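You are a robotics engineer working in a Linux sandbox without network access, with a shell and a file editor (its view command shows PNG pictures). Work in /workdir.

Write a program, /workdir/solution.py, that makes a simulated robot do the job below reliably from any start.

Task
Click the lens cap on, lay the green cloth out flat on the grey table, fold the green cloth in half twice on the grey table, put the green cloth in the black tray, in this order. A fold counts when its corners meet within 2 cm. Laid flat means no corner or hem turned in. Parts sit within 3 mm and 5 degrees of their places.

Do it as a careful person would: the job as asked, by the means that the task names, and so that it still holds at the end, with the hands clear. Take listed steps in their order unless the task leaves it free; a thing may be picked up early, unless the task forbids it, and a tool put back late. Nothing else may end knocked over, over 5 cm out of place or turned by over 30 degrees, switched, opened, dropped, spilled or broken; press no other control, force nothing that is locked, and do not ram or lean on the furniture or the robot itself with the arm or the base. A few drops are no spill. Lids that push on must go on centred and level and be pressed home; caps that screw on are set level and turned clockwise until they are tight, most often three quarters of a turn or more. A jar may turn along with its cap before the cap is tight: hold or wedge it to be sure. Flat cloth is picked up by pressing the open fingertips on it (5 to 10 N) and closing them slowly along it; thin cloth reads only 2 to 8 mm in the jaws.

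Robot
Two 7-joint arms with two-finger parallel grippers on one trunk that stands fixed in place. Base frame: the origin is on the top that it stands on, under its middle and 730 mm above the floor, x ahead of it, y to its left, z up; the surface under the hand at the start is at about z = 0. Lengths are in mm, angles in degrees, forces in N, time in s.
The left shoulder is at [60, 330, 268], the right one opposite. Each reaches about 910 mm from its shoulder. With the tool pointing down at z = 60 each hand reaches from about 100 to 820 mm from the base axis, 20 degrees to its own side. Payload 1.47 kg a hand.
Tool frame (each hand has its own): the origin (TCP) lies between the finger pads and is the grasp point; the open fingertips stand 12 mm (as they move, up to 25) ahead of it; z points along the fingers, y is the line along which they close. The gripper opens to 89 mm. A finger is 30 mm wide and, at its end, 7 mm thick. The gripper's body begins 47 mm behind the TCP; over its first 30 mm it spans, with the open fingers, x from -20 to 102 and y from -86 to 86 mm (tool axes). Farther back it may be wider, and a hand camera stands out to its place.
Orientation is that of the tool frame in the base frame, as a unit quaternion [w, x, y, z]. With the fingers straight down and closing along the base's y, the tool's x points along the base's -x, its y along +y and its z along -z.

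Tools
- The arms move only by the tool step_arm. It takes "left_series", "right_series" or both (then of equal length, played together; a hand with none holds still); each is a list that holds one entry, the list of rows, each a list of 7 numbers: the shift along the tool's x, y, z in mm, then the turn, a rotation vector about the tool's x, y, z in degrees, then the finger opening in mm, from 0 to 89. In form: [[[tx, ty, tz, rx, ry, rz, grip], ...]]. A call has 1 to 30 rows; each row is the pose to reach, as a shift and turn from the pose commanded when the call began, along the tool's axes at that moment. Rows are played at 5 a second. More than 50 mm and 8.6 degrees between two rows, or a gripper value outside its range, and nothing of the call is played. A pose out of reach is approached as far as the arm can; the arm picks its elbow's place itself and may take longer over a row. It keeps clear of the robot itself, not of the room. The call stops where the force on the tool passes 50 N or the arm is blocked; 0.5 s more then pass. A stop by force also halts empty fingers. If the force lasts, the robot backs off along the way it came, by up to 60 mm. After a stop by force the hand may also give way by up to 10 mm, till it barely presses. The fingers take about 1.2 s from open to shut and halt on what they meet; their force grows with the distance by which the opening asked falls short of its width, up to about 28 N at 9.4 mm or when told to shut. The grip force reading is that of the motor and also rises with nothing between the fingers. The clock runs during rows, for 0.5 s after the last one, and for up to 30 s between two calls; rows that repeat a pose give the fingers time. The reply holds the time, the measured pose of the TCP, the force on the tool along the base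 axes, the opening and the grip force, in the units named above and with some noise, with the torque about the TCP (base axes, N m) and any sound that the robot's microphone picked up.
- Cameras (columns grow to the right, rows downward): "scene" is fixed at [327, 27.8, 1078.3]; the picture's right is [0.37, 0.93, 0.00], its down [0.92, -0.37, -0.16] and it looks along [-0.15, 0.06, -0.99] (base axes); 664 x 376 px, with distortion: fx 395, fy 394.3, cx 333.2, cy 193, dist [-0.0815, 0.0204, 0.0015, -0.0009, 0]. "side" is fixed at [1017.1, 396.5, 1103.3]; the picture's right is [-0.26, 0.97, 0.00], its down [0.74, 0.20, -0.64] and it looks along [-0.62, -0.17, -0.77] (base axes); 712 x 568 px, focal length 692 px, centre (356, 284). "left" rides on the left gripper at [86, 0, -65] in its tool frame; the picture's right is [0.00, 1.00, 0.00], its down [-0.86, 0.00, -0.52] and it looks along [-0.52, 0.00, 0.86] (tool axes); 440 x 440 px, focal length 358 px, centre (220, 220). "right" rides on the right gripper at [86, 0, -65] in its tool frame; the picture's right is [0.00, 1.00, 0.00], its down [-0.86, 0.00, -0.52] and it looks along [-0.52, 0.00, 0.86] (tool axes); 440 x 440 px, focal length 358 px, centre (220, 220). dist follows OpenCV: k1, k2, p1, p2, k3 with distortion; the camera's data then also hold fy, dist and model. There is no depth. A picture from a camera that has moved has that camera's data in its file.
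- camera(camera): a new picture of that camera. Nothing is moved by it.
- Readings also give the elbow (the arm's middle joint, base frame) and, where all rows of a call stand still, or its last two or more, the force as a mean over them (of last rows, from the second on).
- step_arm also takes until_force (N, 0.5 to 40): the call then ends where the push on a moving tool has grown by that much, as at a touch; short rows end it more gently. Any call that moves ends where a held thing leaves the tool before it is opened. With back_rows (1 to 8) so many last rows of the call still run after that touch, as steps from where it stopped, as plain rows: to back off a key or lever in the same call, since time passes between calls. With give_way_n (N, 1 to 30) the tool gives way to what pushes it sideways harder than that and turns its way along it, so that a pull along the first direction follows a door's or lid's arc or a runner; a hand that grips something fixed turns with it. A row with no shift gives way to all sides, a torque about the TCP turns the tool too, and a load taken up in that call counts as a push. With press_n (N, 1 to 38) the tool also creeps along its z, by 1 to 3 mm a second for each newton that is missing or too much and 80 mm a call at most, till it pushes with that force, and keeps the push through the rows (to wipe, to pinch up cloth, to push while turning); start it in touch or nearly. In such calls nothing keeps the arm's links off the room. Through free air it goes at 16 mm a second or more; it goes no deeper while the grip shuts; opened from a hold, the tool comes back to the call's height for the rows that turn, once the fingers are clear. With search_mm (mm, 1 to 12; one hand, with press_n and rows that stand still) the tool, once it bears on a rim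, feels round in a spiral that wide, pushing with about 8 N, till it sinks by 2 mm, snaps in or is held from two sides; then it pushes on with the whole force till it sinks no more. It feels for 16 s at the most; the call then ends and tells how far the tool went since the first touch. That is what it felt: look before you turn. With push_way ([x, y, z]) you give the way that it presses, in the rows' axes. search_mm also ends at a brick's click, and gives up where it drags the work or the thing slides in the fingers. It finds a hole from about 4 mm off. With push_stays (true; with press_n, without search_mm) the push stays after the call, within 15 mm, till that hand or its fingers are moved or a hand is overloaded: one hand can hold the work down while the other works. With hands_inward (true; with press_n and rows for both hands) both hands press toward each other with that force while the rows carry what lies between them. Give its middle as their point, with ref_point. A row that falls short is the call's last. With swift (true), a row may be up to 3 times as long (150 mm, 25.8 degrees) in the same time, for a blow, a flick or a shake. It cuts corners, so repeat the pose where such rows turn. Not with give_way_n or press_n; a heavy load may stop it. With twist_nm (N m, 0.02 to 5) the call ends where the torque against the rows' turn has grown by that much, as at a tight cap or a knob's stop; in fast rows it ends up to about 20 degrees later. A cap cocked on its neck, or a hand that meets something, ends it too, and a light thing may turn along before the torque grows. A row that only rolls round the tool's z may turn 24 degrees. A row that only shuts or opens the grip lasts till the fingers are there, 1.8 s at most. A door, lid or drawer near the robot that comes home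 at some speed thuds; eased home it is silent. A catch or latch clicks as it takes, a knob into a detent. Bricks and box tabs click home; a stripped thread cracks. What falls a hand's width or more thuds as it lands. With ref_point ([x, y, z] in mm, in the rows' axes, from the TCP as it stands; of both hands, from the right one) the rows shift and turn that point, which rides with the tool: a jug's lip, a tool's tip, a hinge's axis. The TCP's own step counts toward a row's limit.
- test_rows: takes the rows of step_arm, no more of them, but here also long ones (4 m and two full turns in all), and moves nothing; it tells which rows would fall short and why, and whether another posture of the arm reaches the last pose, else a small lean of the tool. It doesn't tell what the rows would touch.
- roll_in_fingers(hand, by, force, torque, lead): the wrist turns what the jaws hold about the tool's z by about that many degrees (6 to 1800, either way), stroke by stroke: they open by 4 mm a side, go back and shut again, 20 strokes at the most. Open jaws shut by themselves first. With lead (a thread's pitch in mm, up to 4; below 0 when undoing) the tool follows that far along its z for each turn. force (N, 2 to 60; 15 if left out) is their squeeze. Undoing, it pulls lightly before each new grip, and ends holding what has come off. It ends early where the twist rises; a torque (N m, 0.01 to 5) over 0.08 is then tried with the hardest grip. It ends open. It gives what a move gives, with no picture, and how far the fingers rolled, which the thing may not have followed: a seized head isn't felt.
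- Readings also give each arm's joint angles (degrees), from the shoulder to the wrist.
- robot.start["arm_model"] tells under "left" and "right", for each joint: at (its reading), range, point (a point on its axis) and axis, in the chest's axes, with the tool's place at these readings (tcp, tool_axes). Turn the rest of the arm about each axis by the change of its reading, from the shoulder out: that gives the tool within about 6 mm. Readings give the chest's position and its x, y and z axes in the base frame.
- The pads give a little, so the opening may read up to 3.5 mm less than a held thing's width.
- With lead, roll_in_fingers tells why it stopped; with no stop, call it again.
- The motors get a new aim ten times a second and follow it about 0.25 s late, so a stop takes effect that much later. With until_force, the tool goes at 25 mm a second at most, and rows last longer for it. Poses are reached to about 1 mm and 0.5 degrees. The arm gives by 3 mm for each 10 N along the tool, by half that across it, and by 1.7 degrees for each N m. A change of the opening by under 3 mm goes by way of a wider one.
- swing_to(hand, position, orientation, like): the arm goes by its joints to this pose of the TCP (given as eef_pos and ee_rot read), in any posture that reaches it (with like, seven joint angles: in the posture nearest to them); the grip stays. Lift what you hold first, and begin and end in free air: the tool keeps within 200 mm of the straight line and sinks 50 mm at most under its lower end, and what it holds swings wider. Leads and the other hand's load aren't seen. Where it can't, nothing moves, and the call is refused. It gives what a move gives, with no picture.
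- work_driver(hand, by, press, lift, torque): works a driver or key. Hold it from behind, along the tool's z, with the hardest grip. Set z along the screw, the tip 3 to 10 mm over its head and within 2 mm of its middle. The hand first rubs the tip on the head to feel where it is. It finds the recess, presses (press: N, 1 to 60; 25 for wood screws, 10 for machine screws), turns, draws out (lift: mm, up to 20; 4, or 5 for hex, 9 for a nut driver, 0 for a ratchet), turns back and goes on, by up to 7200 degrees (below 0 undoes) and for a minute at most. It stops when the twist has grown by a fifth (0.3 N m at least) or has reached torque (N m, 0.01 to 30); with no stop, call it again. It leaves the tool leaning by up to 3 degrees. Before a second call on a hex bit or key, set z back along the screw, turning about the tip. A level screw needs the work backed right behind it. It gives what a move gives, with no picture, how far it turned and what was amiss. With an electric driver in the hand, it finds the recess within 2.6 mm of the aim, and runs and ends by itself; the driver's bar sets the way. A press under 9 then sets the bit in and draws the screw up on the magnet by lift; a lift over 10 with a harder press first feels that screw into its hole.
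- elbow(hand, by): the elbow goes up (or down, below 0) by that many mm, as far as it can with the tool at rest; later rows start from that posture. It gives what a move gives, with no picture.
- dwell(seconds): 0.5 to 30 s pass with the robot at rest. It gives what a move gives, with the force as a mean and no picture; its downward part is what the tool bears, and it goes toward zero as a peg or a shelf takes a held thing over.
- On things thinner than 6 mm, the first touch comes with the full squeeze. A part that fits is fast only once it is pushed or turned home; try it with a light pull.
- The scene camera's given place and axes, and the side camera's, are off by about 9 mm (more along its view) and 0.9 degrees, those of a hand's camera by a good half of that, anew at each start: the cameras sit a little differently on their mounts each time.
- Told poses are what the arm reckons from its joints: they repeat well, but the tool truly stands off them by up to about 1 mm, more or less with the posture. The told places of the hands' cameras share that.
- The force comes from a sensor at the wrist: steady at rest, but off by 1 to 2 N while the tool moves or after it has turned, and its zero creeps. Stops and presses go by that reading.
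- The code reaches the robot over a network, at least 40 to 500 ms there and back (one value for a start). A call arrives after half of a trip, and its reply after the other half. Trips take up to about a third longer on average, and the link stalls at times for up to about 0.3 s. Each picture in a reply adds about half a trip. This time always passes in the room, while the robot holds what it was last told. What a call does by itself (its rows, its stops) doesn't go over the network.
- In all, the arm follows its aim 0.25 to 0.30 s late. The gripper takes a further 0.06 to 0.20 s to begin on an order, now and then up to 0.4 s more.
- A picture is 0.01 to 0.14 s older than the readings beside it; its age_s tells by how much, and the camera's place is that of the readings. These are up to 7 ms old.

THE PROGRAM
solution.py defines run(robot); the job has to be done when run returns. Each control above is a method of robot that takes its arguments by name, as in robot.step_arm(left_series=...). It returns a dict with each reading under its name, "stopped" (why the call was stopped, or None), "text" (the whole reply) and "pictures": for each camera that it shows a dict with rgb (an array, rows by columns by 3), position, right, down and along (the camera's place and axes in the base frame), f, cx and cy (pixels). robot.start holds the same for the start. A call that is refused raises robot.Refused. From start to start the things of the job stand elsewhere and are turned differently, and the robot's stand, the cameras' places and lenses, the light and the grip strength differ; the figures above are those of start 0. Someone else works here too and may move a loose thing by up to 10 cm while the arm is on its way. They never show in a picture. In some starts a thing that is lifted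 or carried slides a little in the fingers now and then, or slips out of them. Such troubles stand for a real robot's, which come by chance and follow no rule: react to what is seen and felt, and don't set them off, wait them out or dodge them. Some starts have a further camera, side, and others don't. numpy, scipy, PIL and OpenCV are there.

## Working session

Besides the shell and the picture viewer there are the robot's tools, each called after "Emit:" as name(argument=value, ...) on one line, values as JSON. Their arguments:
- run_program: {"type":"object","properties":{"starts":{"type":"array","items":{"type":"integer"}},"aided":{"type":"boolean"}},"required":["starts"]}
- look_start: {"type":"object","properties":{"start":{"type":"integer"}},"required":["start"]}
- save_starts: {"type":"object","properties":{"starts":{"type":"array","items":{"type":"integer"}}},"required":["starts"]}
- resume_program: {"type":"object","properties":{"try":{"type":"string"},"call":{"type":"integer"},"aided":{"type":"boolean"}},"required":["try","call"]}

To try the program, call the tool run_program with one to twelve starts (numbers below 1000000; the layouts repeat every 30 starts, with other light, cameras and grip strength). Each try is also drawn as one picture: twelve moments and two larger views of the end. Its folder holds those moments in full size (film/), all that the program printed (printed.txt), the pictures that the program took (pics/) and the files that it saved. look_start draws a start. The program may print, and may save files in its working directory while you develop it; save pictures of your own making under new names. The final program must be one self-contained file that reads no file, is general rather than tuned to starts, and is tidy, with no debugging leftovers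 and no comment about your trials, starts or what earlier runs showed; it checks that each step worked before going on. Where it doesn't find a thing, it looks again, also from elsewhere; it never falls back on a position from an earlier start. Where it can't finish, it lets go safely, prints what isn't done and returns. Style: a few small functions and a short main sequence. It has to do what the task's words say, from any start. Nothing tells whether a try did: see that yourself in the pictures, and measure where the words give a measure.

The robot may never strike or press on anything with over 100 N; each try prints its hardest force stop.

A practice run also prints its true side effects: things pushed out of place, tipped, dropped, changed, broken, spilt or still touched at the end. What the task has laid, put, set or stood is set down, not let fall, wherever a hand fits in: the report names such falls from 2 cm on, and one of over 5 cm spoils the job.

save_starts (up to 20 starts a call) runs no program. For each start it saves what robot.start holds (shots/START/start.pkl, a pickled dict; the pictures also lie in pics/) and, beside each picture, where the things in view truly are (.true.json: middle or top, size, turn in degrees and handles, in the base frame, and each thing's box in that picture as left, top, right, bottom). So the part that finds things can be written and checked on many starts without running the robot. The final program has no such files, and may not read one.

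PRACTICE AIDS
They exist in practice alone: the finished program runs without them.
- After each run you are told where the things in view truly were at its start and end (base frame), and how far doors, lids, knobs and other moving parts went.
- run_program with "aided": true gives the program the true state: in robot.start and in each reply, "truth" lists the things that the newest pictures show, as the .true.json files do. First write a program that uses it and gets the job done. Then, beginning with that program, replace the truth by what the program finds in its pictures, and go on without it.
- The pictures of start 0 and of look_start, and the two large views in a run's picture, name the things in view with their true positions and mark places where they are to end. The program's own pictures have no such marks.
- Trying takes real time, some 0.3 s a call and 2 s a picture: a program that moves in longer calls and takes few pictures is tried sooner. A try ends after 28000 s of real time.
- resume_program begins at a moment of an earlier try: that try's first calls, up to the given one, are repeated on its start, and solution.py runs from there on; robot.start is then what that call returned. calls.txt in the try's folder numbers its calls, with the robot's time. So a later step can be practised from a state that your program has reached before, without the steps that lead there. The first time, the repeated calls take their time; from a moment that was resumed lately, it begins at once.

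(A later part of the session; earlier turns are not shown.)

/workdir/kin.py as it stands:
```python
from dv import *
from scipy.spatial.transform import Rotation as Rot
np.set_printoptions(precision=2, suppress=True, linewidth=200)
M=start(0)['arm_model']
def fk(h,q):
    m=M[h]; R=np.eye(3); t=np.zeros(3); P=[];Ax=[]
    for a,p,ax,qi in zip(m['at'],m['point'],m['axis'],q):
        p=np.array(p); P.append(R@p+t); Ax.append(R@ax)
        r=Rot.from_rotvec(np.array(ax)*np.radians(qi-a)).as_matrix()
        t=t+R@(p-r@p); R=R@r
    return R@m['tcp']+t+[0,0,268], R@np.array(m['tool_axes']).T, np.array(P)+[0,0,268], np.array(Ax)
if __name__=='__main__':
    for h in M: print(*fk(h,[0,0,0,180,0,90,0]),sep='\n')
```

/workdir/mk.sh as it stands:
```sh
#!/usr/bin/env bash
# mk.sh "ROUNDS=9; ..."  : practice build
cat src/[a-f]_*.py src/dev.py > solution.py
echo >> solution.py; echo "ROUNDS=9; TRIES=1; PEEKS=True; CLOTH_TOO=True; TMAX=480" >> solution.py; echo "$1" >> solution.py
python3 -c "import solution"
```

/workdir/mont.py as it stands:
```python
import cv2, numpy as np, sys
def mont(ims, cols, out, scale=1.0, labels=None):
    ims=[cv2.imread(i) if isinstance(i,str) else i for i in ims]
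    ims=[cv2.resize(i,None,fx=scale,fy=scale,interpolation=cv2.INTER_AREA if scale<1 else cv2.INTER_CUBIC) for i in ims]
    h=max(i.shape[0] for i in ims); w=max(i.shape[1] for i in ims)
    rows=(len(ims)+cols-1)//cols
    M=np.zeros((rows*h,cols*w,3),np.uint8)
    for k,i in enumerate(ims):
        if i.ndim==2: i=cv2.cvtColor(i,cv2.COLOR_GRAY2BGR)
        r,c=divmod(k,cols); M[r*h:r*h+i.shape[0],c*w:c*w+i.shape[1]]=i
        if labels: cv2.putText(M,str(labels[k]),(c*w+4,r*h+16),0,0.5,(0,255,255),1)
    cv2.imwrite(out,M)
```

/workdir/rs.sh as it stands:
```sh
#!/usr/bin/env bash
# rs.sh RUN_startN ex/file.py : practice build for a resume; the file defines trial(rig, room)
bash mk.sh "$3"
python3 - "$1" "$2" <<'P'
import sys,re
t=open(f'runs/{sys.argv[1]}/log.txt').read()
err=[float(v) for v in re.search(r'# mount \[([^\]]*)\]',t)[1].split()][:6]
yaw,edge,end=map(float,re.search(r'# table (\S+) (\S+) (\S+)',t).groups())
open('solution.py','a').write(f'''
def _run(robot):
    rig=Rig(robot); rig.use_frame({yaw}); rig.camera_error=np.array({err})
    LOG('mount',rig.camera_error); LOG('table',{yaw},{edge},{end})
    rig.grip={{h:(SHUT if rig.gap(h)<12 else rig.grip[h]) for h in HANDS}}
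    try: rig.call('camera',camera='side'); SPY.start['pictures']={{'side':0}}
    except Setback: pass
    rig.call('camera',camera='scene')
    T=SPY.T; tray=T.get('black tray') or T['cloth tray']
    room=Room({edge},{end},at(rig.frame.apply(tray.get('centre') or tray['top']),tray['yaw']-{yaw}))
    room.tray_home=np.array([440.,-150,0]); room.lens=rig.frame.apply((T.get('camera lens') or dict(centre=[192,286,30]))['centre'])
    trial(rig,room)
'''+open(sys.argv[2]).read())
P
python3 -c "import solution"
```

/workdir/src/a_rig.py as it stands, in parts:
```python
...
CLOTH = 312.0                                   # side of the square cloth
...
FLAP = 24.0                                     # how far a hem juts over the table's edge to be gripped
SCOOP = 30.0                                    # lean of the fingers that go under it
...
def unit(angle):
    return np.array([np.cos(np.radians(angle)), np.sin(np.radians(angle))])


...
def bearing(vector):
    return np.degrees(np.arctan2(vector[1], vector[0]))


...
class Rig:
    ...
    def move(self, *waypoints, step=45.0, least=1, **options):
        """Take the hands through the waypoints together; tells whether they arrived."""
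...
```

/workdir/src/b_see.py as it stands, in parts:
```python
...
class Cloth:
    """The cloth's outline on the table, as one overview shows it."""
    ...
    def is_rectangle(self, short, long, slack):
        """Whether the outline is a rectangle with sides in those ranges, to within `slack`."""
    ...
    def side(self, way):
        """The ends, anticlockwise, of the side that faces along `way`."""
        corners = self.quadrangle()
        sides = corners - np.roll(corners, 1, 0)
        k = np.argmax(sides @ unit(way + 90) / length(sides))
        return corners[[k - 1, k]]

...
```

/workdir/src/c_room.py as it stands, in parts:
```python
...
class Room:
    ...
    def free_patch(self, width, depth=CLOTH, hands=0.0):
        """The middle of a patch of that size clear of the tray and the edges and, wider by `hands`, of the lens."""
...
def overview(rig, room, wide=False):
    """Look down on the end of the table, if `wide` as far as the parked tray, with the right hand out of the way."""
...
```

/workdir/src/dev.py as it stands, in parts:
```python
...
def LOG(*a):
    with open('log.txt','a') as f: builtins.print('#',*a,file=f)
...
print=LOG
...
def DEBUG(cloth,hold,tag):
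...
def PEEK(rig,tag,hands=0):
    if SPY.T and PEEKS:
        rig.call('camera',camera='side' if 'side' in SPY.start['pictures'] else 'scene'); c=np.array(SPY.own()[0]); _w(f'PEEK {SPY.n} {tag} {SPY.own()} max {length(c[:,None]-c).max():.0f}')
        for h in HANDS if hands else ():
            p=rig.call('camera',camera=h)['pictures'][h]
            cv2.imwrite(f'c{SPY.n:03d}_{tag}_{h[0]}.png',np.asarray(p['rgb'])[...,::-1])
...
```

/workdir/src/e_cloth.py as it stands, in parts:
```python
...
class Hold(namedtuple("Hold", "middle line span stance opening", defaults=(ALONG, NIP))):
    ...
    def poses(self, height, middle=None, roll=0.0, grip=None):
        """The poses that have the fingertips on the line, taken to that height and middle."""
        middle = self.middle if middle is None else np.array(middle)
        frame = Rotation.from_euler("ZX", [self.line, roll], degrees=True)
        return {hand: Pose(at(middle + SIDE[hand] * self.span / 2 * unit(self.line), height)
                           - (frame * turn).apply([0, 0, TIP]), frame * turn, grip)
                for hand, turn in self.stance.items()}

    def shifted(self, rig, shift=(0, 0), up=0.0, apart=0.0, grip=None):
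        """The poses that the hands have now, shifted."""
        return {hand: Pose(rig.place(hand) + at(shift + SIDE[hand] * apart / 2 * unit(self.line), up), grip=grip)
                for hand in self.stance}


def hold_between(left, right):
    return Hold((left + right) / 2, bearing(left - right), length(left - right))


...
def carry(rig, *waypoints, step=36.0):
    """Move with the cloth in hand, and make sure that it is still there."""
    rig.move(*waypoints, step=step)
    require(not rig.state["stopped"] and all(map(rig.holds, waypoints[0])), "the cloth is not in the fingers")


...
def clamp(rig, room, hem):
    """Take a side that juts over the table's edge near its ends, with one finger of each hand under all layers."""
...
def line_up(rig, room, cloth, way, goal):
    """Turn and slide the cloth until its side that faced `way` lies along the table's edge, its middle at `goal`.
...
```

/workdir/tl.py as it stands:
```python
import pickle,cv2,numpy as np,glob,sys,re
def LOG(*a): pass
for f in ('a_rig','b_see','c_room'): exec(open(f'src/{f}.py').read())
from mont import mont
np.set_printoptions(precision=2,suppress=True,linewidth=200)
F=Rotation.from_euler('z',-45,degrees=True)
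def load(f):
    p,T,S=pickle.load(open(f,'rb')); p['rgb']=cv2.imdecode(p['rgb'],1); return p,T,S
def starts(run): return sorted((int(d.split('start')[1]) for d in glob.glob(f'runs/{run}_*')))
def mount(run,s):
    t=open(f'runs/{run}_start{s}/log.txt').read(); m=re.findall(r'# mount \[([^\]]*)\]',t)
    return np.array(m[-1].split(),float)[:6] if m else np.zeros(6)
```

```bash
cd /workdir && sed -n 1,50p runs/013_start18/log.txt | cut -c1-230; cat > t13.py <<'E'
from kin import *
from tl import F,bearing
for q in ([30,-39,27,171,2,75,-29],):
    p,R,P,Ax=fk('left',q); print(F.apply(p),F.apply(R.T),bearing(F.apply(R.T)[0])); print(F.apply(P))
E
python3 t13.py
```

```text
1 [3s t=3.4] right [120.2, -280.0, 250.0] F [0.1, 0.4, -0.3] T [-0.07, 0.03, -0.02] gap 88.7 0.1 q [26, -34, 16, 143, 9, 70, -10] {'hand': 'right'}
2 [6s t=6.2] left [445.2, -92.3, 400.3] F [-4.3, 2.6, -0.1] T [-0.37, -0.61, 0.0] gap 88.7 0.0 q [14, -27, 0, 114, 0, 93, -1] {'hand': 'left'}
3 [10s t=9.3] left [467.3, -61.0, 510.5] F [-2.5, 2.1, -0.1] T [-0.29, -0.33, 0.16] gap 88.7 0.0 q [32, -24, -26, 92, 9, 108, -84] 
4 cam left
5 [15s t=14.1] left [360.0, -100.3, 510.5] F [-3.5, 2.6, 0.5] T [-0.37, -0.47, -0.14] gap 88.7 0.0 q [-15, -36, 32, 98, 2, 104, 59] 
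6 cam left
7 [20s t=17.7] left [419.6, -39.5, 509.8] F [-3.1, 2.7, 0.2] T [-0.37, -0.43, 0.16] gap 88.7 0.0 q [20, -42, -8, 109, 5, 96, -31] 
8 cam left
9 [24s t=20.3] left [440.7, -94.4, 250.2] F [-4.3, 2.3, -1.1] T [-0.27, -0.52, -0.17] gap 88.7 0.0 q [13, -6, 2, 119, 0, 93, 0] 
10 [26s t=22.0] left [436.9, 62.2, 180.4] F [-4.2, 2.8, -0.7] T [-0.35, -0.53, -0.03] gap 88.7 0.1 q [2, -28, -8, 150, -3, 83, 3] 
11 cam left
12 [29s t=24.2] left [315.6, 42.9, 138.3] F [-4.0, 1.8, -0.6] T [-0.21, -0.52, -0.21] gap 88.7 0.1 q [22, -37, 8, 163, 4, 79, -4] 
13 cam left
14  >> left hand would fall short: row 3 (row 3: joint 4 at its end (1 is at the shoulder); short by 41.0 mm and 16.0 degrees; no clear posture reaches the last pose from here)
# {'stopped': None, 'text': 'left hand would fall short: row 3 (row 3: joint 4 at its end (1 is at the shoulder); short by 41.0 mm and 16.0 degrees; no clear posture reaches the last pose from here)', 'left hand would fall short':
15 [33s t=26.0] left [306.6, 73.8, 28.3] F [-4.1, 2.1, -1.1] T [-0.21, -0.54, -0.23] gap 80.0 0.1 q [22, -22, 10, 176, 5, 51, -4] 
16 [35s t=27.7] left [306.7, 73.6, 28.4] F [-4.1, 2.5, -0.4] T [-0.3, -0.52, -0.21] gap 54.9 28.0 q [22, -22, 10, 176, 5, 51, -4] 
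17 [37s t=29.0] left [306.4, 74.5, 129.6] F [-4.0, 2.2, -1.0] T [-0.25, -0.53, -0.21] gap 54.9 27.5 q [23, -46, 7, 169, 4, 82, -5] 
18 cam left
19 [42s t=31.2] left [437.4, 62.5, 181.7] F [-4.0, 2.6, -0.9] T [-0.33, -0.5, -0.03] gap 54.9 28.2 q [1, -28, -7, 150, -2, 83, 3] 
20 cam left
# offset [ 2.2 -2. ] 3.0000000000000004
21 [45s t=32.8] left [411.6, 81.0, 92.3] F [-4.1, 2.7, -0.8] T [-0.33, -0.52, -0.03] gap 54.9 28.3 q [1, -24, -7, 163, -3, 66, 3] 
22 cam left
# seat [412.8  80.1  81.4]
23 [49s t=34.6] left [412.2, 80.7, 86.3] F [-3.0, 5.2, 5.2] T [-0.04, -0.51, -0.05] gap 54.9 27.8 q [1, -23, -7, 164, -3, 64, 3] {'press_n': 6, 'push_way': [0.42617717318313875, 0.002117615740810236, 0.9046372382127563]}
24 cam left
# 6 {'name': 'lens cap', 'centre': [233.0, 349.0, 66.0], 'size': [55.0, 55.0, 16.0], 'yaw': -153.0, 'tilt': 2, 'foot_top_z': [56.0, 76.0]} [231.0, 349.0, 30.0]
25 [52s t=36.4] left [413.1, 79.8, 82.6] F [-4.4, 6.8, 16.8] T [-0.18, -0.52, -0.07] gap 54.9 27.6 q [1, -22, -7, 164, -3, 63, 3] {'press_n': 18, 'push_way': [0.42617717318313875, 0.002117615740810236, 0.9046372382127563]}
26 cam left
# 18 {'name': 'lens cap', 'centre': [234.0, 349.0, 64.0], 'size': [55.0, 55.0, 16.0], 'yaw': -151.0, 'tilt': 9, 'foot_top_z': [50.0, 78.0]} [232.0, 349.0, 30.0]
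27 [56s t=38.2] left [413.0, 80.0, 73.5] F [-7.3, 9.8, 24.4] T [-0.21, -0.36, -0.12] gap 54.2 28.0 q [1, -20, -8, 164, -3, 61, 2] {'press_n': 34, 'push_way': [0.42617717318313875, 0.002117615740810236, 0.9046372382127563]}
27  >> heard: snap
28 cam left
# 34 {'name': 'lens cap', 'centre': [233.0, 348.0, 60.0], 'size': [55.0, 55.0, 16.0], 'yaw': -149.0, 'tilt': 0, 'foot_top_z': [52.0, 68.0]} [233.0, 348.0, 30.0]
29 [58s t=39.4] left [411.1, 80.8, 73.1] F [-4.2, 2.2, -3.0] T [-0.28, -0.49, -0.04] gap 54.2 27.6 q [1, -20, -8, 164, -3, 61, 2] 
31 cam left
# pull [231.0, 348.0, 60.0] [231.0, 348.0, 30.0] [-4.6, -1.1, -4.1]
32 [64s t=42.2] left [411.5, 80.4, 72.8] F [-6.5, 4.2, 5.9] T [-0.23, -0.46, -0.04] gap 54.2 27.8 q [1, -20, -8, 164, -3, 61, 2] {'press_n': 3, 'push_way': [0.42617717318313875, 0.002117615740810236, 0.9046372382127563]}
33 [66s t=44.2] left [411.3, 80.4, 72.8] F [-3.7, 2.3, -0.9] T [-0.28, -0.47, -0.03] gap 80.3 0.1 q [1, -20, -8, 164, -3, 61, 2] 
34 [67s t=45.3] left [411.5, 80.5, 128.1] F [-4.0, 2.7, -1.1] T [-0.32, -0.47, -0.03] gap 80.3 0.0 q [1, -30, -7, 160, -3, 74, 3] 
35 [68s t=46.4] left [436.1, 63.1, 181.3] F [-4.1, 2.5, -1.0] T [-0.3, -0.5, -0.05] gap 80.3 0.0 q [1, -28, -7, 150, -2, 84, 3] 
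36 cam left
[304.68  77.59 101.45] [[-0.42 -0.72 -0.55]
 [-0.87  0.5   0.  ]
 [ 0.27  0.47 -0.84]] -120.13228151866717
[[275.77 190.92 268.  ]
 [275.77 190.92 268.  ]
 [228.02 369.06 495.76]
 [214.47 327.75 525.14]
 [233.8   27.21 344.7 ]
 [233.8   27.21 344.7 ]
 [264.07   6.56 226.94]]
```

```bash
cd /workdir && cat > fc.py <<'E'
# corner errors by layer: inward offsets (u: along fold-1 direction, v: along fold-2 direction), z
import sys,glob,re,numpy as np
np.set_printoptions(linewidth=220,suppress=True)
R={k:[] for k in('fold1','pre2','fold2','pre3','tray')}
for run in sys.argv[1].split(','):
  for d in sorted(glob.glob(f'runs/{run}_*')):
    order=None; prev=None
    for l in open(d+'/log.txt'):
        m=re.match(r'CLOTH \d+ \S+ (\S+).*\| \((\[\[.*\]\])',l)
        if not m: continue
        tag=m[1]; c=np.array(eval(m[2]),float)
        def add(k,c,U,V): e=c[order]-c[order[0]]; R[k].append((d[5:],np.r_[np.c_[e[:,:2]@U,e[:,:2]@V,e[:,2]][1:].ravel(),c[order[0],2],np.linalg.norm(c[:,None]-c,axis=-1).max()]))
        if tag=='fold1':
            o=np.argsort(prev[:,1]); b,a=sorted(o[:2],key=lambda i:prev[i,0]); B,A=sorted(o[2:],key=lambda i:prev[i,0]); order=[A,a,b,B]
            R[tag].append((d[5:],np.r_[(c[a]-c[A])[[1,0,2]],(c[b]-c[B])[[1,0,2]]*(1,-1,1),c[A,2],c[B,2]]))
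        elif tag=='fold2' and order:
            p=prev; R['pre2'].append((d[5:],np.r_[(p[a]-p[A])*(-1,1,1),(p[b]-p[B])*(-1,-1,1),p[A,2],p[B,2]]))
            add(tag,c,(-1,0),(0,1))
        elif tag=='tray' and order: add('pre3',prev,(0,-1),(-1,0)); add(tag,c,(0,-1),(-1,0))
        prev=c
for k in R:
    print(k,'(outward u, outward v, z):', 'a-A | b-B | zA zB' if k in('fold1','pre2') else 'a-A | b-A | B-A | zA max')
    X=np.array([x[1] for x in R[k]])
    for d,r in R[k]+[('median',np.median(X,0)),('sd',X.std(0))]:
        print(f'{d:13s}',' '.join(f'{v:4.0f}'+(' |' if i%3==2 else '') for i,v in enumerate(r)))
E
python3 fc.py 031; python3 ft.py 031
```

```text
fold1 (outward u, outward v, z): a-A | b-B | zA zB
031_start42    -15    0    4 |   -6   -2    1 |    1    4
031_start43     -9    1    2 |   -5   -3   -4 |    1   13
031_start44     -3   -2    2 |  -10   -5   16 |    1    2
031_start45    -14   -3    2 |   -3   -9    8 |    1    3
031_start46     -9    1   12 |   -4   -5    0 |    1    6
031_start47     -6    4    7 |   -6   -8    4 |    1    7
031_start49     -3    4    5 |   -2   -4    3 |    1    6
031_start50    -14   -3    0 |   -8   -1    7 |    8    9
031_start51     -8    0    0 |   -3   -3    6 |    9    2
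031_start52     -7    0    2 |    0   -1    6 |    1    2
031_start53     -1   -1    9 |  -11    2   -2 |    1    6
median          -8    0    2 |   -5   -3    4 |    1    6
sd               5    2    4 |    3    3    5 |    3    3
pre2 (outward u, outward v, z): a-A | b-B | zA zB
031_start42    -14    0    4 |   -7   -1    1 |    1    0
031_start43     -9    0    2 |   -5   -1   -5 |    1   14
031_start44     -3   -2    2 |  -11   -3   21 |    1   -3
031_start45    -15   -2    2 |   -4   -7    6 |    1   -2
031_start46     -9    1   12 |   -4   -4    4 |    1   -6
031_start47     -5    3    7 |   -8   -5    0 |    1    3
031_start49     -3    4    6 |   -3   -3    6 |    1    1
031_start50    -13   -4    1 |   -8   -0    6 |    8    9
031_start51     -8   -2    1 |   -3   -1    6 |    8   -3
031_start52     -4    0    6 |   -0    1    5 |    1   -3
031_start53     -2    0    9 |   -9    2   -4 |    1    7
median          -8    0    4 |   -5   -1    5 |    1    0
sd               4    2    3 |    3    3    7 |    3    6
fold2 (outward u, outward v, z): a-A | b-A | B-A | zA max
031_start42    -15    0    3 |   -7   -4    5 |    0   -8    6 |    1   17
031_start43    -10    2    2 |   -8    2    4 |    0    0    2 |    1   10
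031_start44     -2    0    2 |  -13   -1    4 |   -8  -12   14 |    1   20
031_start45    -16    5    0 |  -10    2    5 |   -6    2   10 |    1   17
031_start46     -7    3    6 |   -3    0    6 |    2    0    7 |    1   10
031_start47     -7    4    1 |   -8   -2    6 |    0   -3    4 |    1   10
031_start49     -4    6    1 |   -1   -2    5 |    3   -3    6 |    1   12
031_start50    -13   -3   -2 |  -13   -6    5 |    4  -15    4 |    6   22
031_start51     -7    2    0 |    4   -8    1 |    8  -11    5 |    6   20
031_start52     -6   -1    2 |    4   -1    1 |    3   -6    4 |    1   10
031_start53      0    0    6 |   -8    0    6 |    9   -9    6 |    1   19
median          -7    2    2 |   -8   -1    5 |    2   -6    6 |    1   17
sd               5    3    2 |    6    3    2 |    5    5    3 |    2    5
pre3 (outward u, outward v, z): a-A | b-A | B-A | zA max
031_start42    -13    0    9 |   -3   -5    8 |    2  -10    7 |   -8   18
031_start43     -4    2   14 |   -2    1   15 |    3   -1    9 |  -18   15
031_start44     -1    0    5 |   -5   -1   13 |    3  -12   20 |  -19   24
031_start45    -11    3   11 |   -3    1   17 |    3    1   20 |  -17   20
031_start46      2    5   19 |    6    2   18 |   11    1   17 |  -19   20
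031_start47     -4    5    7 |   -3   -2    9 |    6   -9    2 |  -10   18
031_start49      0    5    9 |    2   -3    9 |    5   -4    8 |  -14   10
031_start50    -14   -3    2 |  -12   -6    7 |    5  -17    3 |    0   24
031_start51     -3    0   12 |    6  -12    3 |   21  -29    5 |   -6   38
031_start52     -6   -2    4 |    4   -2    1 |    5   -7    4 |   -4   12
031_start53      7    0   15 |    0    1   18 |   12  -11   10 |  -18   19
median          -4    0    9 |   -2   -2    9 |    5   -9    8 |  -14   19
sd               6    3    5 |    5    4    6 |    5    8    6 |    6    7
tray (outward u, outward v, z): a-A | b-A | B-A | zA max
031_start42    -13    2    2 |   -5   -1    4 |    0   -6    6 |    6   16
031_start43     -3    8   12 |   -3    7   17 |    5    3   16 |    5   19
031_start44     -2    2    2 |   -5   -2    5 |   -1  -12   13 |    5   18
031_start45    -10    6  -10 |   -8    3    1 |    0    0    5 |   15   19
031_start46     -8    8   16 |   -6    6   17 |   -1    5   19 |    5   20
031_start47     -6    6    0 |   -6    0    4 |    5   -6   -1 |    6   16
031_start49     -3    5    2 |    0   -3    6 |    2   -4    7 |    5   11
031_start50    -16    3   -2 |  -16   -2    5 |    0  -18    3 |    9   27
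031_start51     -6    0    6 |    4  -11    0 |   15  -27    5 |    5   34
031_start52     -6    1    1 |    4   -1    0 |    4   -7    4 |    5   13
031_start53     -2   13    4 |  -50   21   17 |   63   46    0 |    5  117
median          -6    5    2 |   -5   -1    5 |    2   -6    5 |    5   19
sd               4    4    7 |   14    8    6 |   18   18    6 |    3   29
fold 1   over droop | far dy: clamped down end | err x y z
031_start42    2.0  2.0    21   -3 |   -5   -1    2 |    2   -6    1 ||   22   -4 |   -3   10    8 |    0  -15    4 ||
031_start43    2.2  2.2    21    2 |   -3    1   15 |    3   -5   -4 ||   23   -7 |   -3   10   10 |    1   -9    2 ||
031_start44    2.0  9.8    14  -12 |   -6   -5   -6 |    5  -10   16 ||   20    2 |   -5    3    3 |   -2   -3    2 ||
031_start45    1.9  1.9    21   -2 |   -7    2    2 |    9   -3    8 ||   21    8 |   -4   11   11 |   -3  -14    2 ||
031_start46    1.9  1.9    22    0 |   -5    3    4 |    5   -4    0 ||   20  -12 |   -6    7    8 |    1   -9   12 ||
031_start47    2.0  2.0    21   -3 |   -7   -3   -2 |    8   -6    4 ||   23   -6 |   -5    3    3 |    4   -6    7 ||
031_start49    2.0  2.0    21   -4 |   -6    4    4 |    4   -2    3 ||   23   -4 |   -5    1    2 |    4   -3    5 ||
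031_start50    2.1  2.1    19   -1 |   -7   10   13 |    1   -8    7 ||   18    5 |   -5    4   11 |   -3  -14    0 ||
031_start51    2.0  2.0    21   -3 |   -7   -3   -3 |    3   -3    6 ||   21   -1 |   -5    7    9 |    0   -8    0 ||
031_start52    2.0  2.0    14   -9 |   -5   -3   -3 |    1    0    6 ||   21   -2 |   -2    8    8 |    0   -7    2 ||
031_start53    2.0  2.0    22   -2 |   -4   -3    0 |   -2  -11   -2 ||   21   -5 |   -5    0   -1 |   -1   -1    9 ||
mean                       19   -3 |   -6    0    2 |    4   -5    4 ||   21   -2 |   -4    6    7 |    0   -8    4 ||
sd                          3    4 |    1    4    6 |    3    3    5 ||    1    5 |    1    4    4 |    2    5    4 ||
fold 2   over droop | far dy: clamped down end | err x y z
031_start42    2.5  2.8    23   -1 |   -5    4    4 |   -4   -6    4 ||
031_start43    2.5  2.9    20    9 |   -4   10   10 |   -1    0    2 ||
031_start44    2.3  3.1    24   -3 |   -8   11   24 |   10   -6    8 ||
031_start45    3.0  4.4    20   -2 |   -7    4    6 |    0   -0    8 ||
031_start46    2.9  2.9    26   -6 |   -6    8   10 |   -3   -2    4 ||
031_start47    2.3  2.6    24   -1 |   -4    8   22 |    0   -4    4 ||
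031_start49    2.8  2.8    24    1 |   -2    9   14 |   -3   -6    5 ||
031_start50    8.8  2.4    21   11 |   -4    9   22 |   -2   -9    6 ||
031_start51    3.1  2.8    24   -3 |   -4    9   26 |  -10  -10    3 ||
031_start52    2.4  2.7    23   -4 |   -3    8    8 |   -6   -3    2 ||
031_start53    8.8  2.8    25    2 |   -8    6   27 |   -0   -4    3 ||
mean                       23    0 |   -5    8   16 |   -2   -5    4 ||
sd                          2    5 |    2    2    8 |    5    3    2 ||
```

```bash
cd /workdir && mkdir -p old/src6 && cp src/*.py old/src6/ && cat ex/f3.py; cat mh.py; cat lf.sh; cat > ex/f4.py <<'E'
def fold_peek(rig,room,cloth,way,x,path):
    cloth, hem = line_up(rig, room, cloth, way, (x, room.edge - FLAP))
    near, far = hold_between(*hem[::-1]), hold_between(*cloth.side(90))
    hold = clamp(rig, room, hem)
    stroke = far.middle - near.middle - (0, 2 * (room.edge - near.middle[1]))
    LOG('fold', far.middle.round(1), round(far.line, 1), round(near.line, 1), round(far.span), round(near.span), stroke.round(1))
    for t,height,roll in path:
        carry(rig,hold._replace(line=t * (far.line + near.line)).poses(height, hold.middle + t * stroke, roll),step=16)
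        PEEK(rig,f't{t}',t>0.7)
    rig.move(hold.shifted(rig, 14 * unit(90), 1, grip=30), least=4); PEEK(rig,'open',1)
    rig.move(hold.shifted(rig, 10 * unit(90), 44), least=4); PEEK(rig,'up',1)
    c=Cloth(overview(rig, room), 2 * cloth.height + 1); DEBUG(c,None,'fold1'); return c
def trial(rig,room):
    cloth=Cloth(overview(rig,room))
    P=((0.1, 40, SCOOP), (0.33, 95, 15), (0.52, 102, 7), (0.67,75,2),(0.82, 48, -3), (0.91,30,-6),(1, 12, -8))
    cloth=fold_peek(rig,room,cloth,-90,room.free_patch(CLOTH)[0],P)
    cloth=fold_peek(rig,room,cloth,180,room.end-255,P)
E
bash rs.sh 024_start4 ex/f4.py
```

```text
def trial(rig,room):
    put_in_tray(rig,room,Cloth(overview(rig,room),11))
# mh.py RUN starts glob lo cols scale
import sys,glob,os
from mont import *
def g(im):
    f=im.astype(float); m=(f[...,1]>1.3*f[...,2]+3)&(f[...,1]>1.2*f[...,0]+3)
    return np.clip(f*160/np.median(f[m][:,1]),0,255).astype(np.uint8) if m.any() else im
run=sys.argv[1]
st=sys.argv[2].split(',') if sys.argv[2]!='all' else sorted((d.split('start')[1] for d in glob.glob(f'runs/{run}_*')),key=int)
fs=[f for s in st for f in sorted(glob.glob(f'runs/{run}_start{s}/{sys.argv[3]}'))[int(sys.argv[4]):]]
mont([g(cv2.imread(f)) for f in fs],int(sys.argv[5]),'v/a.png',float(sys.argv[6]),[f.split('start')[1][:-4] for f in fs])
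sed -E 's/\[[0-9]+s t=/[t=/; s/ T \[[^]]*\]//; s/, /,/g' runs/$1_start$2/log.txt | cut -c1-${3:-170}
```

Emit:
resume_program(try="024_start4", call=117, aided=true)

```text
start 4: the program ran to its end; ended at 328 s after 101 calls; force stops 0; side effects: cloth tray was pushed out of place; picture: runs/032_start4/film.png
truly, at the start (base frame, mm): camera lens middle [246.0, 433.0, 30.0], turned 69.0 degrees; lens cap middle [188.0, 297.0, 8.0], turned 32.0 degrees; green cloth middle [453.0, 235.0, 29.0], its own corners [[377.0, 220.0, 5.0], [459.0, 240.0, 5.0], [584.0, 263.0, 1.0], [407.0, 258.0, 23.0]], 19% lying open; grey table top [-7.0, 35.0, 0.0], turned 45.0 degrees; cloth tray top [370.0, 137.0, 4.0], turned 52.0 degrees; black tray middle [370.0, 137.0, 15.0], turned 52.0 degrees
truly, at the end (base frame, mm): camera lens middle [247.0, 433.0, 30.0], turned 69.0 degrees; lens cap middle [247.0, 433.0, 60.0], turned 75.0 degrees; green cloth middle [356.0, 198.0, 4.0], its own corners [[252.0, 191.0, 19.0], [247.0, 176.0, 11.0], [258.0, 200.0, 2.0], [257.0, 218.0, 5.0]], 28% lying open; grey table top [-7.0, 35.0, 0.0], turned 45.0 degrees; cloth tray top [249.0, -78.0, 4.0], turned 44.0 degrees; black tray middle [249.0, -78.0, 15.0], turned 44.0 degrees
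```

```bash
cd /workdir; grep -E "PEEK|CLOTH|^#" runs/032_start4/log.txt | cut -c1-200; python3 mh.py 032 4 'c*.png' 0 8 0.5
```

```text
# mount [ 1.02 -2.26  4.37 -0.21 -0.13  0.37]
# table 44.5 -322.0 657.0
# edge [[-172.4, 10.1], [144.5, 1.6]] 1.5
CLOTH 12 t=232 fold-edge sp 0.98 | ([[303, -38, 1], [607, -41, 14], [612, -348, -15], [299, -344, -7]], 0.97, 14.0) [304, 306, 308, 313, 433, 438]
# edge [[-158.5, -1.6], [158.6, 0.4]] -0.4
PEEK 15 under ([[303, -38, 1], [607, -41, 14], [612, -348, -15], [299, -344, -7]], 0.97, 14.0) max 438
PEEK 17 clamped ([[301, -40, 1], [605, -41, 14], [614, -340, 18], [304, -341, 24]], 0.98, 24.0) max 434
# gaps 2.0 2.0 F [ 0. -0. -0.] [0. 0. 0.]
# fold [455.4 -33.3] -0.6 0.4 306 317 [ -2.7 264.1]
PEEK 21 t0.1 ([[301, -40, 1], [605, -41, 14], [614, -307, 49], [303, -308, 57]], 0.87, 57.0) max 414
PEEK 23 t0.33 ([[301, -40, 1], [606, -40, 14], [614, -243, 105], [304, -243, 113]], 0.69, 113.0) max 387
PEEK 25 t0.52 ([[301, -40, 1], [605, -41, 14], [613, -192, 113], [303, -190, 122]], 0.62, 122.0) max 365
PEEK 27 t0.67 ([[301, -40, 1], [606, -40, 14], [615, -151, 85], [303, -148, 94]], 0.59, 94.0) max 343
PEEK 29 t0.82 ([[300, -40, 1], [606, -40, 14], [614, -111, 59], [303, -107, 67]], 0.55, 67.0) max 327
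PEEK 33 t0.91 ([[301, -35, 1], [606, -40, 14], [614, -86, 41], [303, -82, 50]], 0.54, 50.0) max 320
PEEK 37 t1 ([[302, -16, 2], [607, -25, 13], [614, -64, 23], [303, -57, 32]], 0.54, 32.0) max 316
PEEK 41 open ([[301, -14, 4], [606, -26, 14], [614, -49, 3], [302, -36, 9]], 0.54, 14.0) max 315
PEEK 45 up ([[301, -14, 4], [606, -26, 14], [614, -49, 3], [302, -36, 9]], 0.54, 14.0) max 315
CLOTH 52 t=270 fold1 sp 0.54 | ([[301, -14, 4], [606, -26, 14], [614, -49, 3], [302, -36, 9]], 0.54, 14.0) [23, 27, 304, 305, 312, 315]
# edge [[-99.9, 334.2], [-111.1, 169.4]] 93.9
CLOTH 61 t=290 fold-edge sp 0.53 | ([[317, -344, -16], [308, -47, 14], [332, -37, 3], [339, -350, 2]], 0.53, 14.0) [28, 29, 299, 305, 308, 313]
# edge [[-82.7, -1.1], [82.5, -1.8]] 0.3
PEEK 64 under ([[317, -344, -16], [308, -47, 14], [332, -37, 3], [339, -350, 2]], 0.53, 14.0) max 313
PEEK 66 clamped ([[322, -338, 17], [301, -58, 14], [324, -48, 3], [349, -346, 33]], 0.52, 33.0) max 301
# gaps 2.5 2.8 F [-0.  0. -0.] [0. 0. 2.]
# fold [392.6 -32.9] 3.0 -0.3 167 165 [ -9.3 263.7]
PEEK 70 t0.1 ([[321, -305, 49], [301, -58, 14], [324, -48, 3], [349, -315, 64]], 0.46, 66.0) max 275
PEEK 72 t0.33 ([[320, -243, 106], [301, -58, 14], [324, -48, 3], [347, -247, 123]], 0.36, 123.0) max 234
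PEEK 74 t0.52 ([[318, -192, 114], [301, -58, 14], [324, -48, 3], [346, -193, 131]], 0.32, 131.0) max 195
PEEK 76 t0.67 ([[318, -151, 86], [301, -58, 14], [324, -48, 3], [345, -150, 103]], 0.31, 103.0) max 144
PEEK 78 t0.82 ([[316, -112, 60], [301, -58, 14], [324, -48, 3], [343, -110, 76]], 0.29, 76.0) max 98
PEEK 82 t0.91 ([[316, -87, 42], [302, -57, 14], [324, -48, 3], [343, -83, 59]], 0.28, 59.0) max 69
PEEK 86 t1 ([[315, -64, 24], [302, -52, 15], [324, -41, 4], [342, -59, 41]], 0.26, 41.0) max 48
PEEK 90 open ([[313, -49, 24], [301, -51, 14], [324, -41, 3], [337, -36, 23]], 0.28, 24.0) max 40
PEEK 94 up ([[313, -43, 19], [299, -50, 11], [324, -41, 2], [336, -28, 5]], 0.28, 19.0) max 43
CLOTH 101 t=328 fold1 sp 0.27 | ([[313, -43, 19], [299, -50, 11], [324, -41, 2], [336, -28, 5]], 0.28, 19.0) [18, 18, 20, 28, 31, 43]
```

View /workdir/v/a.png

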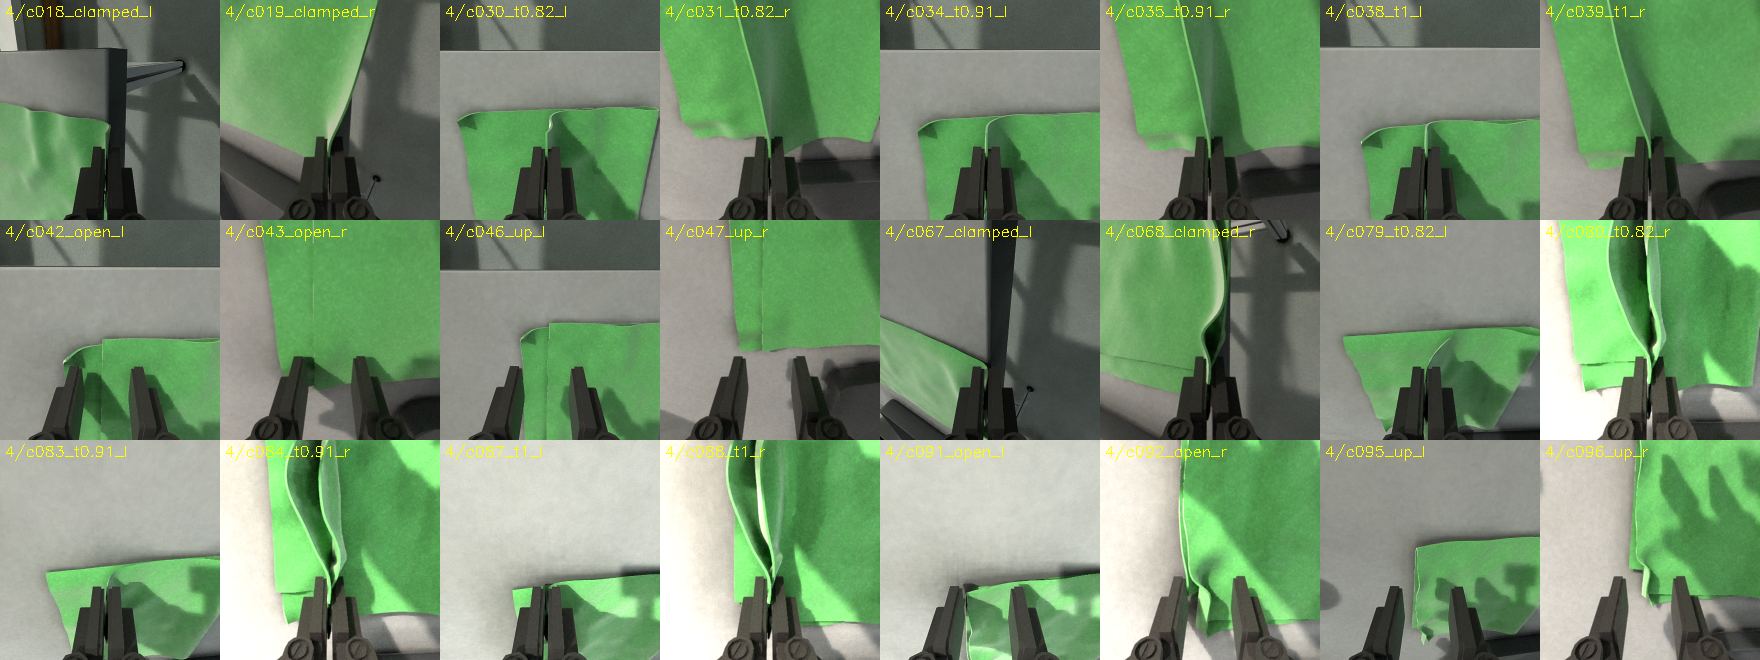

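```bash
cd /workdir && cat > ex/f5.py <<'E'
def fold_peek(rig,room,cloth,way,x,path,tag):
    cloth, hem = line_up(rig, room, cloth, way, (x, room.edge - FLAP))
    near, far = hold_between(*hem[::-1]), hold_between(*cloth.side(90))
    hold = clamp(rig, room, hem)
    stroke = far.middle - near.middle - (0, 2 * (room.edge - near.middle[1]))
    LOG('fold', far.middle.round(1), round(far.line, 1), round(near.line, 1), round(far.span), round(near.span), stroke.round(1))
    for t,height,roll in path:
        carry(rig,hold._replace(line=t * (far.line + near.line)).poses(height, hold.middle + t * stroke, roll),step=16)
        if t>0.5: PEEK(rig,f't{t}' if t<1 else 'down',t>0.8)
    rig.move(hold.shifted(rig, 14 * unit(90), 1, grip=30), least=4); PEEK(rig,'open',1)
    rig.move(hold.shifted(rig, 10 * unit(90), 44), least=4); PEEK(rig,'up',1)
    c=Cloth(overview(rig, room), 2 * cloth.height + 1); DEBUG(c,None,tag); c.is_rectangle((0,1),(0,1),1); return c
def trial(rig,room):
    cloth=Cloth(overview(rig,room))
    cloth=fold_peek(rig,room,cloth,-90,room.free_patch(CLOTH)[0],P,'fold1')
    cloth=fold_peek(rig,room,cloth,180,room.end-255,P,'fold2')
E
bash rs.sh 024_start4 ex/f5.py "P=((0.1,40,30),(0.33,100,15),(0.58,136,5),(0.75,96,0),(0.9,46,-5),(1,12,-8))"
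```

```text
(no output)
```

Emit:
resume_program(try="024_start4", call=117, aided=true)

```text
start 4: the program ran to its end; ended at 319 s after 89 calls; force stops 0; side effects: cloth tray was pushed out of place; picture: runs/033_start4/film.png
truly, at the start (base frame, mm): camera lens middle [246.0, 433.0, 30.0], turned 69.0 degrees; lens cap middle [188.0, 297.0, 8.0], turned 32.0 degrees; green cloth middle [453.0, 235.0, 29.0], its own corners [[377.0, 220.0, 5.0], [459.0, 240.0, 5.0], [584.0, 263.0, 1.0], [407.0, 258.0, 23.0]], 19% lying open; grey table top [-7.0, 35.0, 0.0], turned 45.0 degrees; cloth tray top [370.0, 137.0, 4.0], turned 52.0 degrees; black tray middle [370.0, 137.0, 15.0], turned 52.0 degrees
truly, at the end (base frame, mm): camera lens middle [247.0, 433.0, 30.0], turned 69.0 degrees; lens cap middle [247.0, 433.0, 60.0], turned 75.0 degrees; green cloth middle [355.0, 198.0, 4.0], its own corners [[249.0, 195.0, 12.0], [250.0, 193.0, 7.0], [250.0, 200.0, 7.0], [247.0, 198.0, 9.0]], 26% lying open; grey table top [-7.0, 35.0, 0.0], turned 45.0 degrees; cloth tray top [249.0, -78.0, 4.0], turned 44.0 degrees; black tray middle [249.0, -78.0, 15.0], turned 44.0 degrees
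```

```bash
cd /workdir; grep -E "PEEK|CLOTH|^#" runs/033_start4/log.txt | cut -c1-200; python3 mh.py 033 4 'c*.png' 0 10 0.42
```

```text
# mount [ 1.02 -2.26  4.37 -0.21 -0.13  0.37]
# table 44.5 -322.0 657.0
# edge [[-172.4, 10.1], [144.5, 1.6]] 1.5
CLOTH 12 t=230 fold-edge sp 0.99 | ([[303, -37, 1], [607, -40, 14], [612, -349, -13], [298, -344, -7]], 0.97, 14.0) [304, 307, 310, 314, 434, 439]
# edge [[-158.5, -1.2], [158.5, 1.0]] -0.4
PEEK 15 under ([[303, -37, 1], [607, -40, 14], [612, -349, -13], [298, -344, -7]], 0.97, 14.0) max 439
PEEK 17 clamped ([[300, -40, 1], [605, -41, 15], [612, -341, 19], [302, -342, 23]], 0.98, 23.0) max 434
# gaps 2.0 2.0 F [-1. -0.  2.] [0. 0. 0.]
# fold [455.2 -32.9] -0.6 0.4 307 317 [ -2.8 265. ]
PEEK 23 t0.58 ([[299, -40, 1], [605, -41, 14], [612, -175, 149], [302, -172, 155]], 0.54, 155.0) max 372
PEEK 25 t0.75 ([[299, -40, 1], [606, -40, 14], [612, -130, 109], [303, -126, 114]], 0.51, 114.0) max 343
PEEK 27 t0.9 ([[300, -40, 1], [606, -40, 14], [612, -88, 59], [302, -84, 64]], 0.51, 64.0) max 321
PEEK 31 down ([[300, -35, 3], [606, -40, 14], [612, -62, 25], [302, -56, 31]], 0.5, 31.0) max 314
PEEK 35 open ([[300, -35, 1], [607, -39, 10], [612, -42, 9], [300, -35, 8]], 0.5, 11.0) max 312
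PEEK 39 up ([[300, -35, 1], [607, -39, 10], [612, -42, 9], [300, -35, 8]], 0.5, 11.0) max 312
CLOTH 46 t=264 fold1 sp 0.50 | ([[300, -35, 1], [607, -39, 10], [612, -42, 9], [300, -35, 8]], 0.5, 11.0) [6, 7, 307, 307, 312, 312]
# rect [155, 155, 309, 319] 5 4
# edge [[-101.4, 314.4], [-108.5, 159.5]] 92.6
CLOTH 55 t=285 fold-edge sp 0.50 | ([[322, -346, -12], [310, -42, 10], [314, -37, 9], [322, -350, 0]], 0.5, 10.0) [6, 13, 305, 308, 310, 313]
# edge [[-79.4, 0.5], [75.6, 0.4]] 0.0
PEEK 58 under ([[322, -346, -12], [310, -42, 10], [314, -37, 9], [322, -350, 0]], 0.5, 10.0) max 313
PEEK 60 clamped ([[325, -344, 26], [315, -46, 10], [318, -40, 9], [325, -343, 28]], 0.49, 28.0) max 305
# gaps 2.5 3.2 F [-1.  0.  0.] [0. 0. 0.]
# fold [390.6 -31.8] 3.3 -0.0 157 155 [ -9.5 266.7]
PEEK 66 t0.58 ([[322, -175, 157], [315, -45, 10], [318, -40, 9], [321, -174, 158]], 0.26, 158.0) max 200
PEEK 68 t0.75 ([[320, -128, 118], [315, -45, 10], [318, -40, 9], [320, -127, 119]], 0.26, 119.0) max 140
PEEK 70 t0.9 ([[319, -88, 68], [315, -45, 10], [318, -40, 9], [319, -87, 68]], 0.26, 68.0) max 76
PEEK 74 down ([[318, -59, 34], [314, -40, 8], [318, -35, 8], [317, -59, 34]], 0.26, 34.0) max 35
PEEK 78 open ([[314, -38, 13], [313, -40, 8], [318, -35, 7], [315, -35, 10]], 0.26, 19.0) max 8
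PEEK 82 up ([[314, -38, 12], [313, -40, 7], [318, -35, 7], [315, -35, 9]], 0.26, 19.0) max 7
CLOTH 89 t=319 fold2 sp 0.26 | ([[314, -38, 12], [313, -40, 7], [318, -35, 7], [315, -35, 9]], 0.26, 19.0) [4, 4, 5, 6, 7, 7]
# rect [157, 158, 159, 160] 4 3
```

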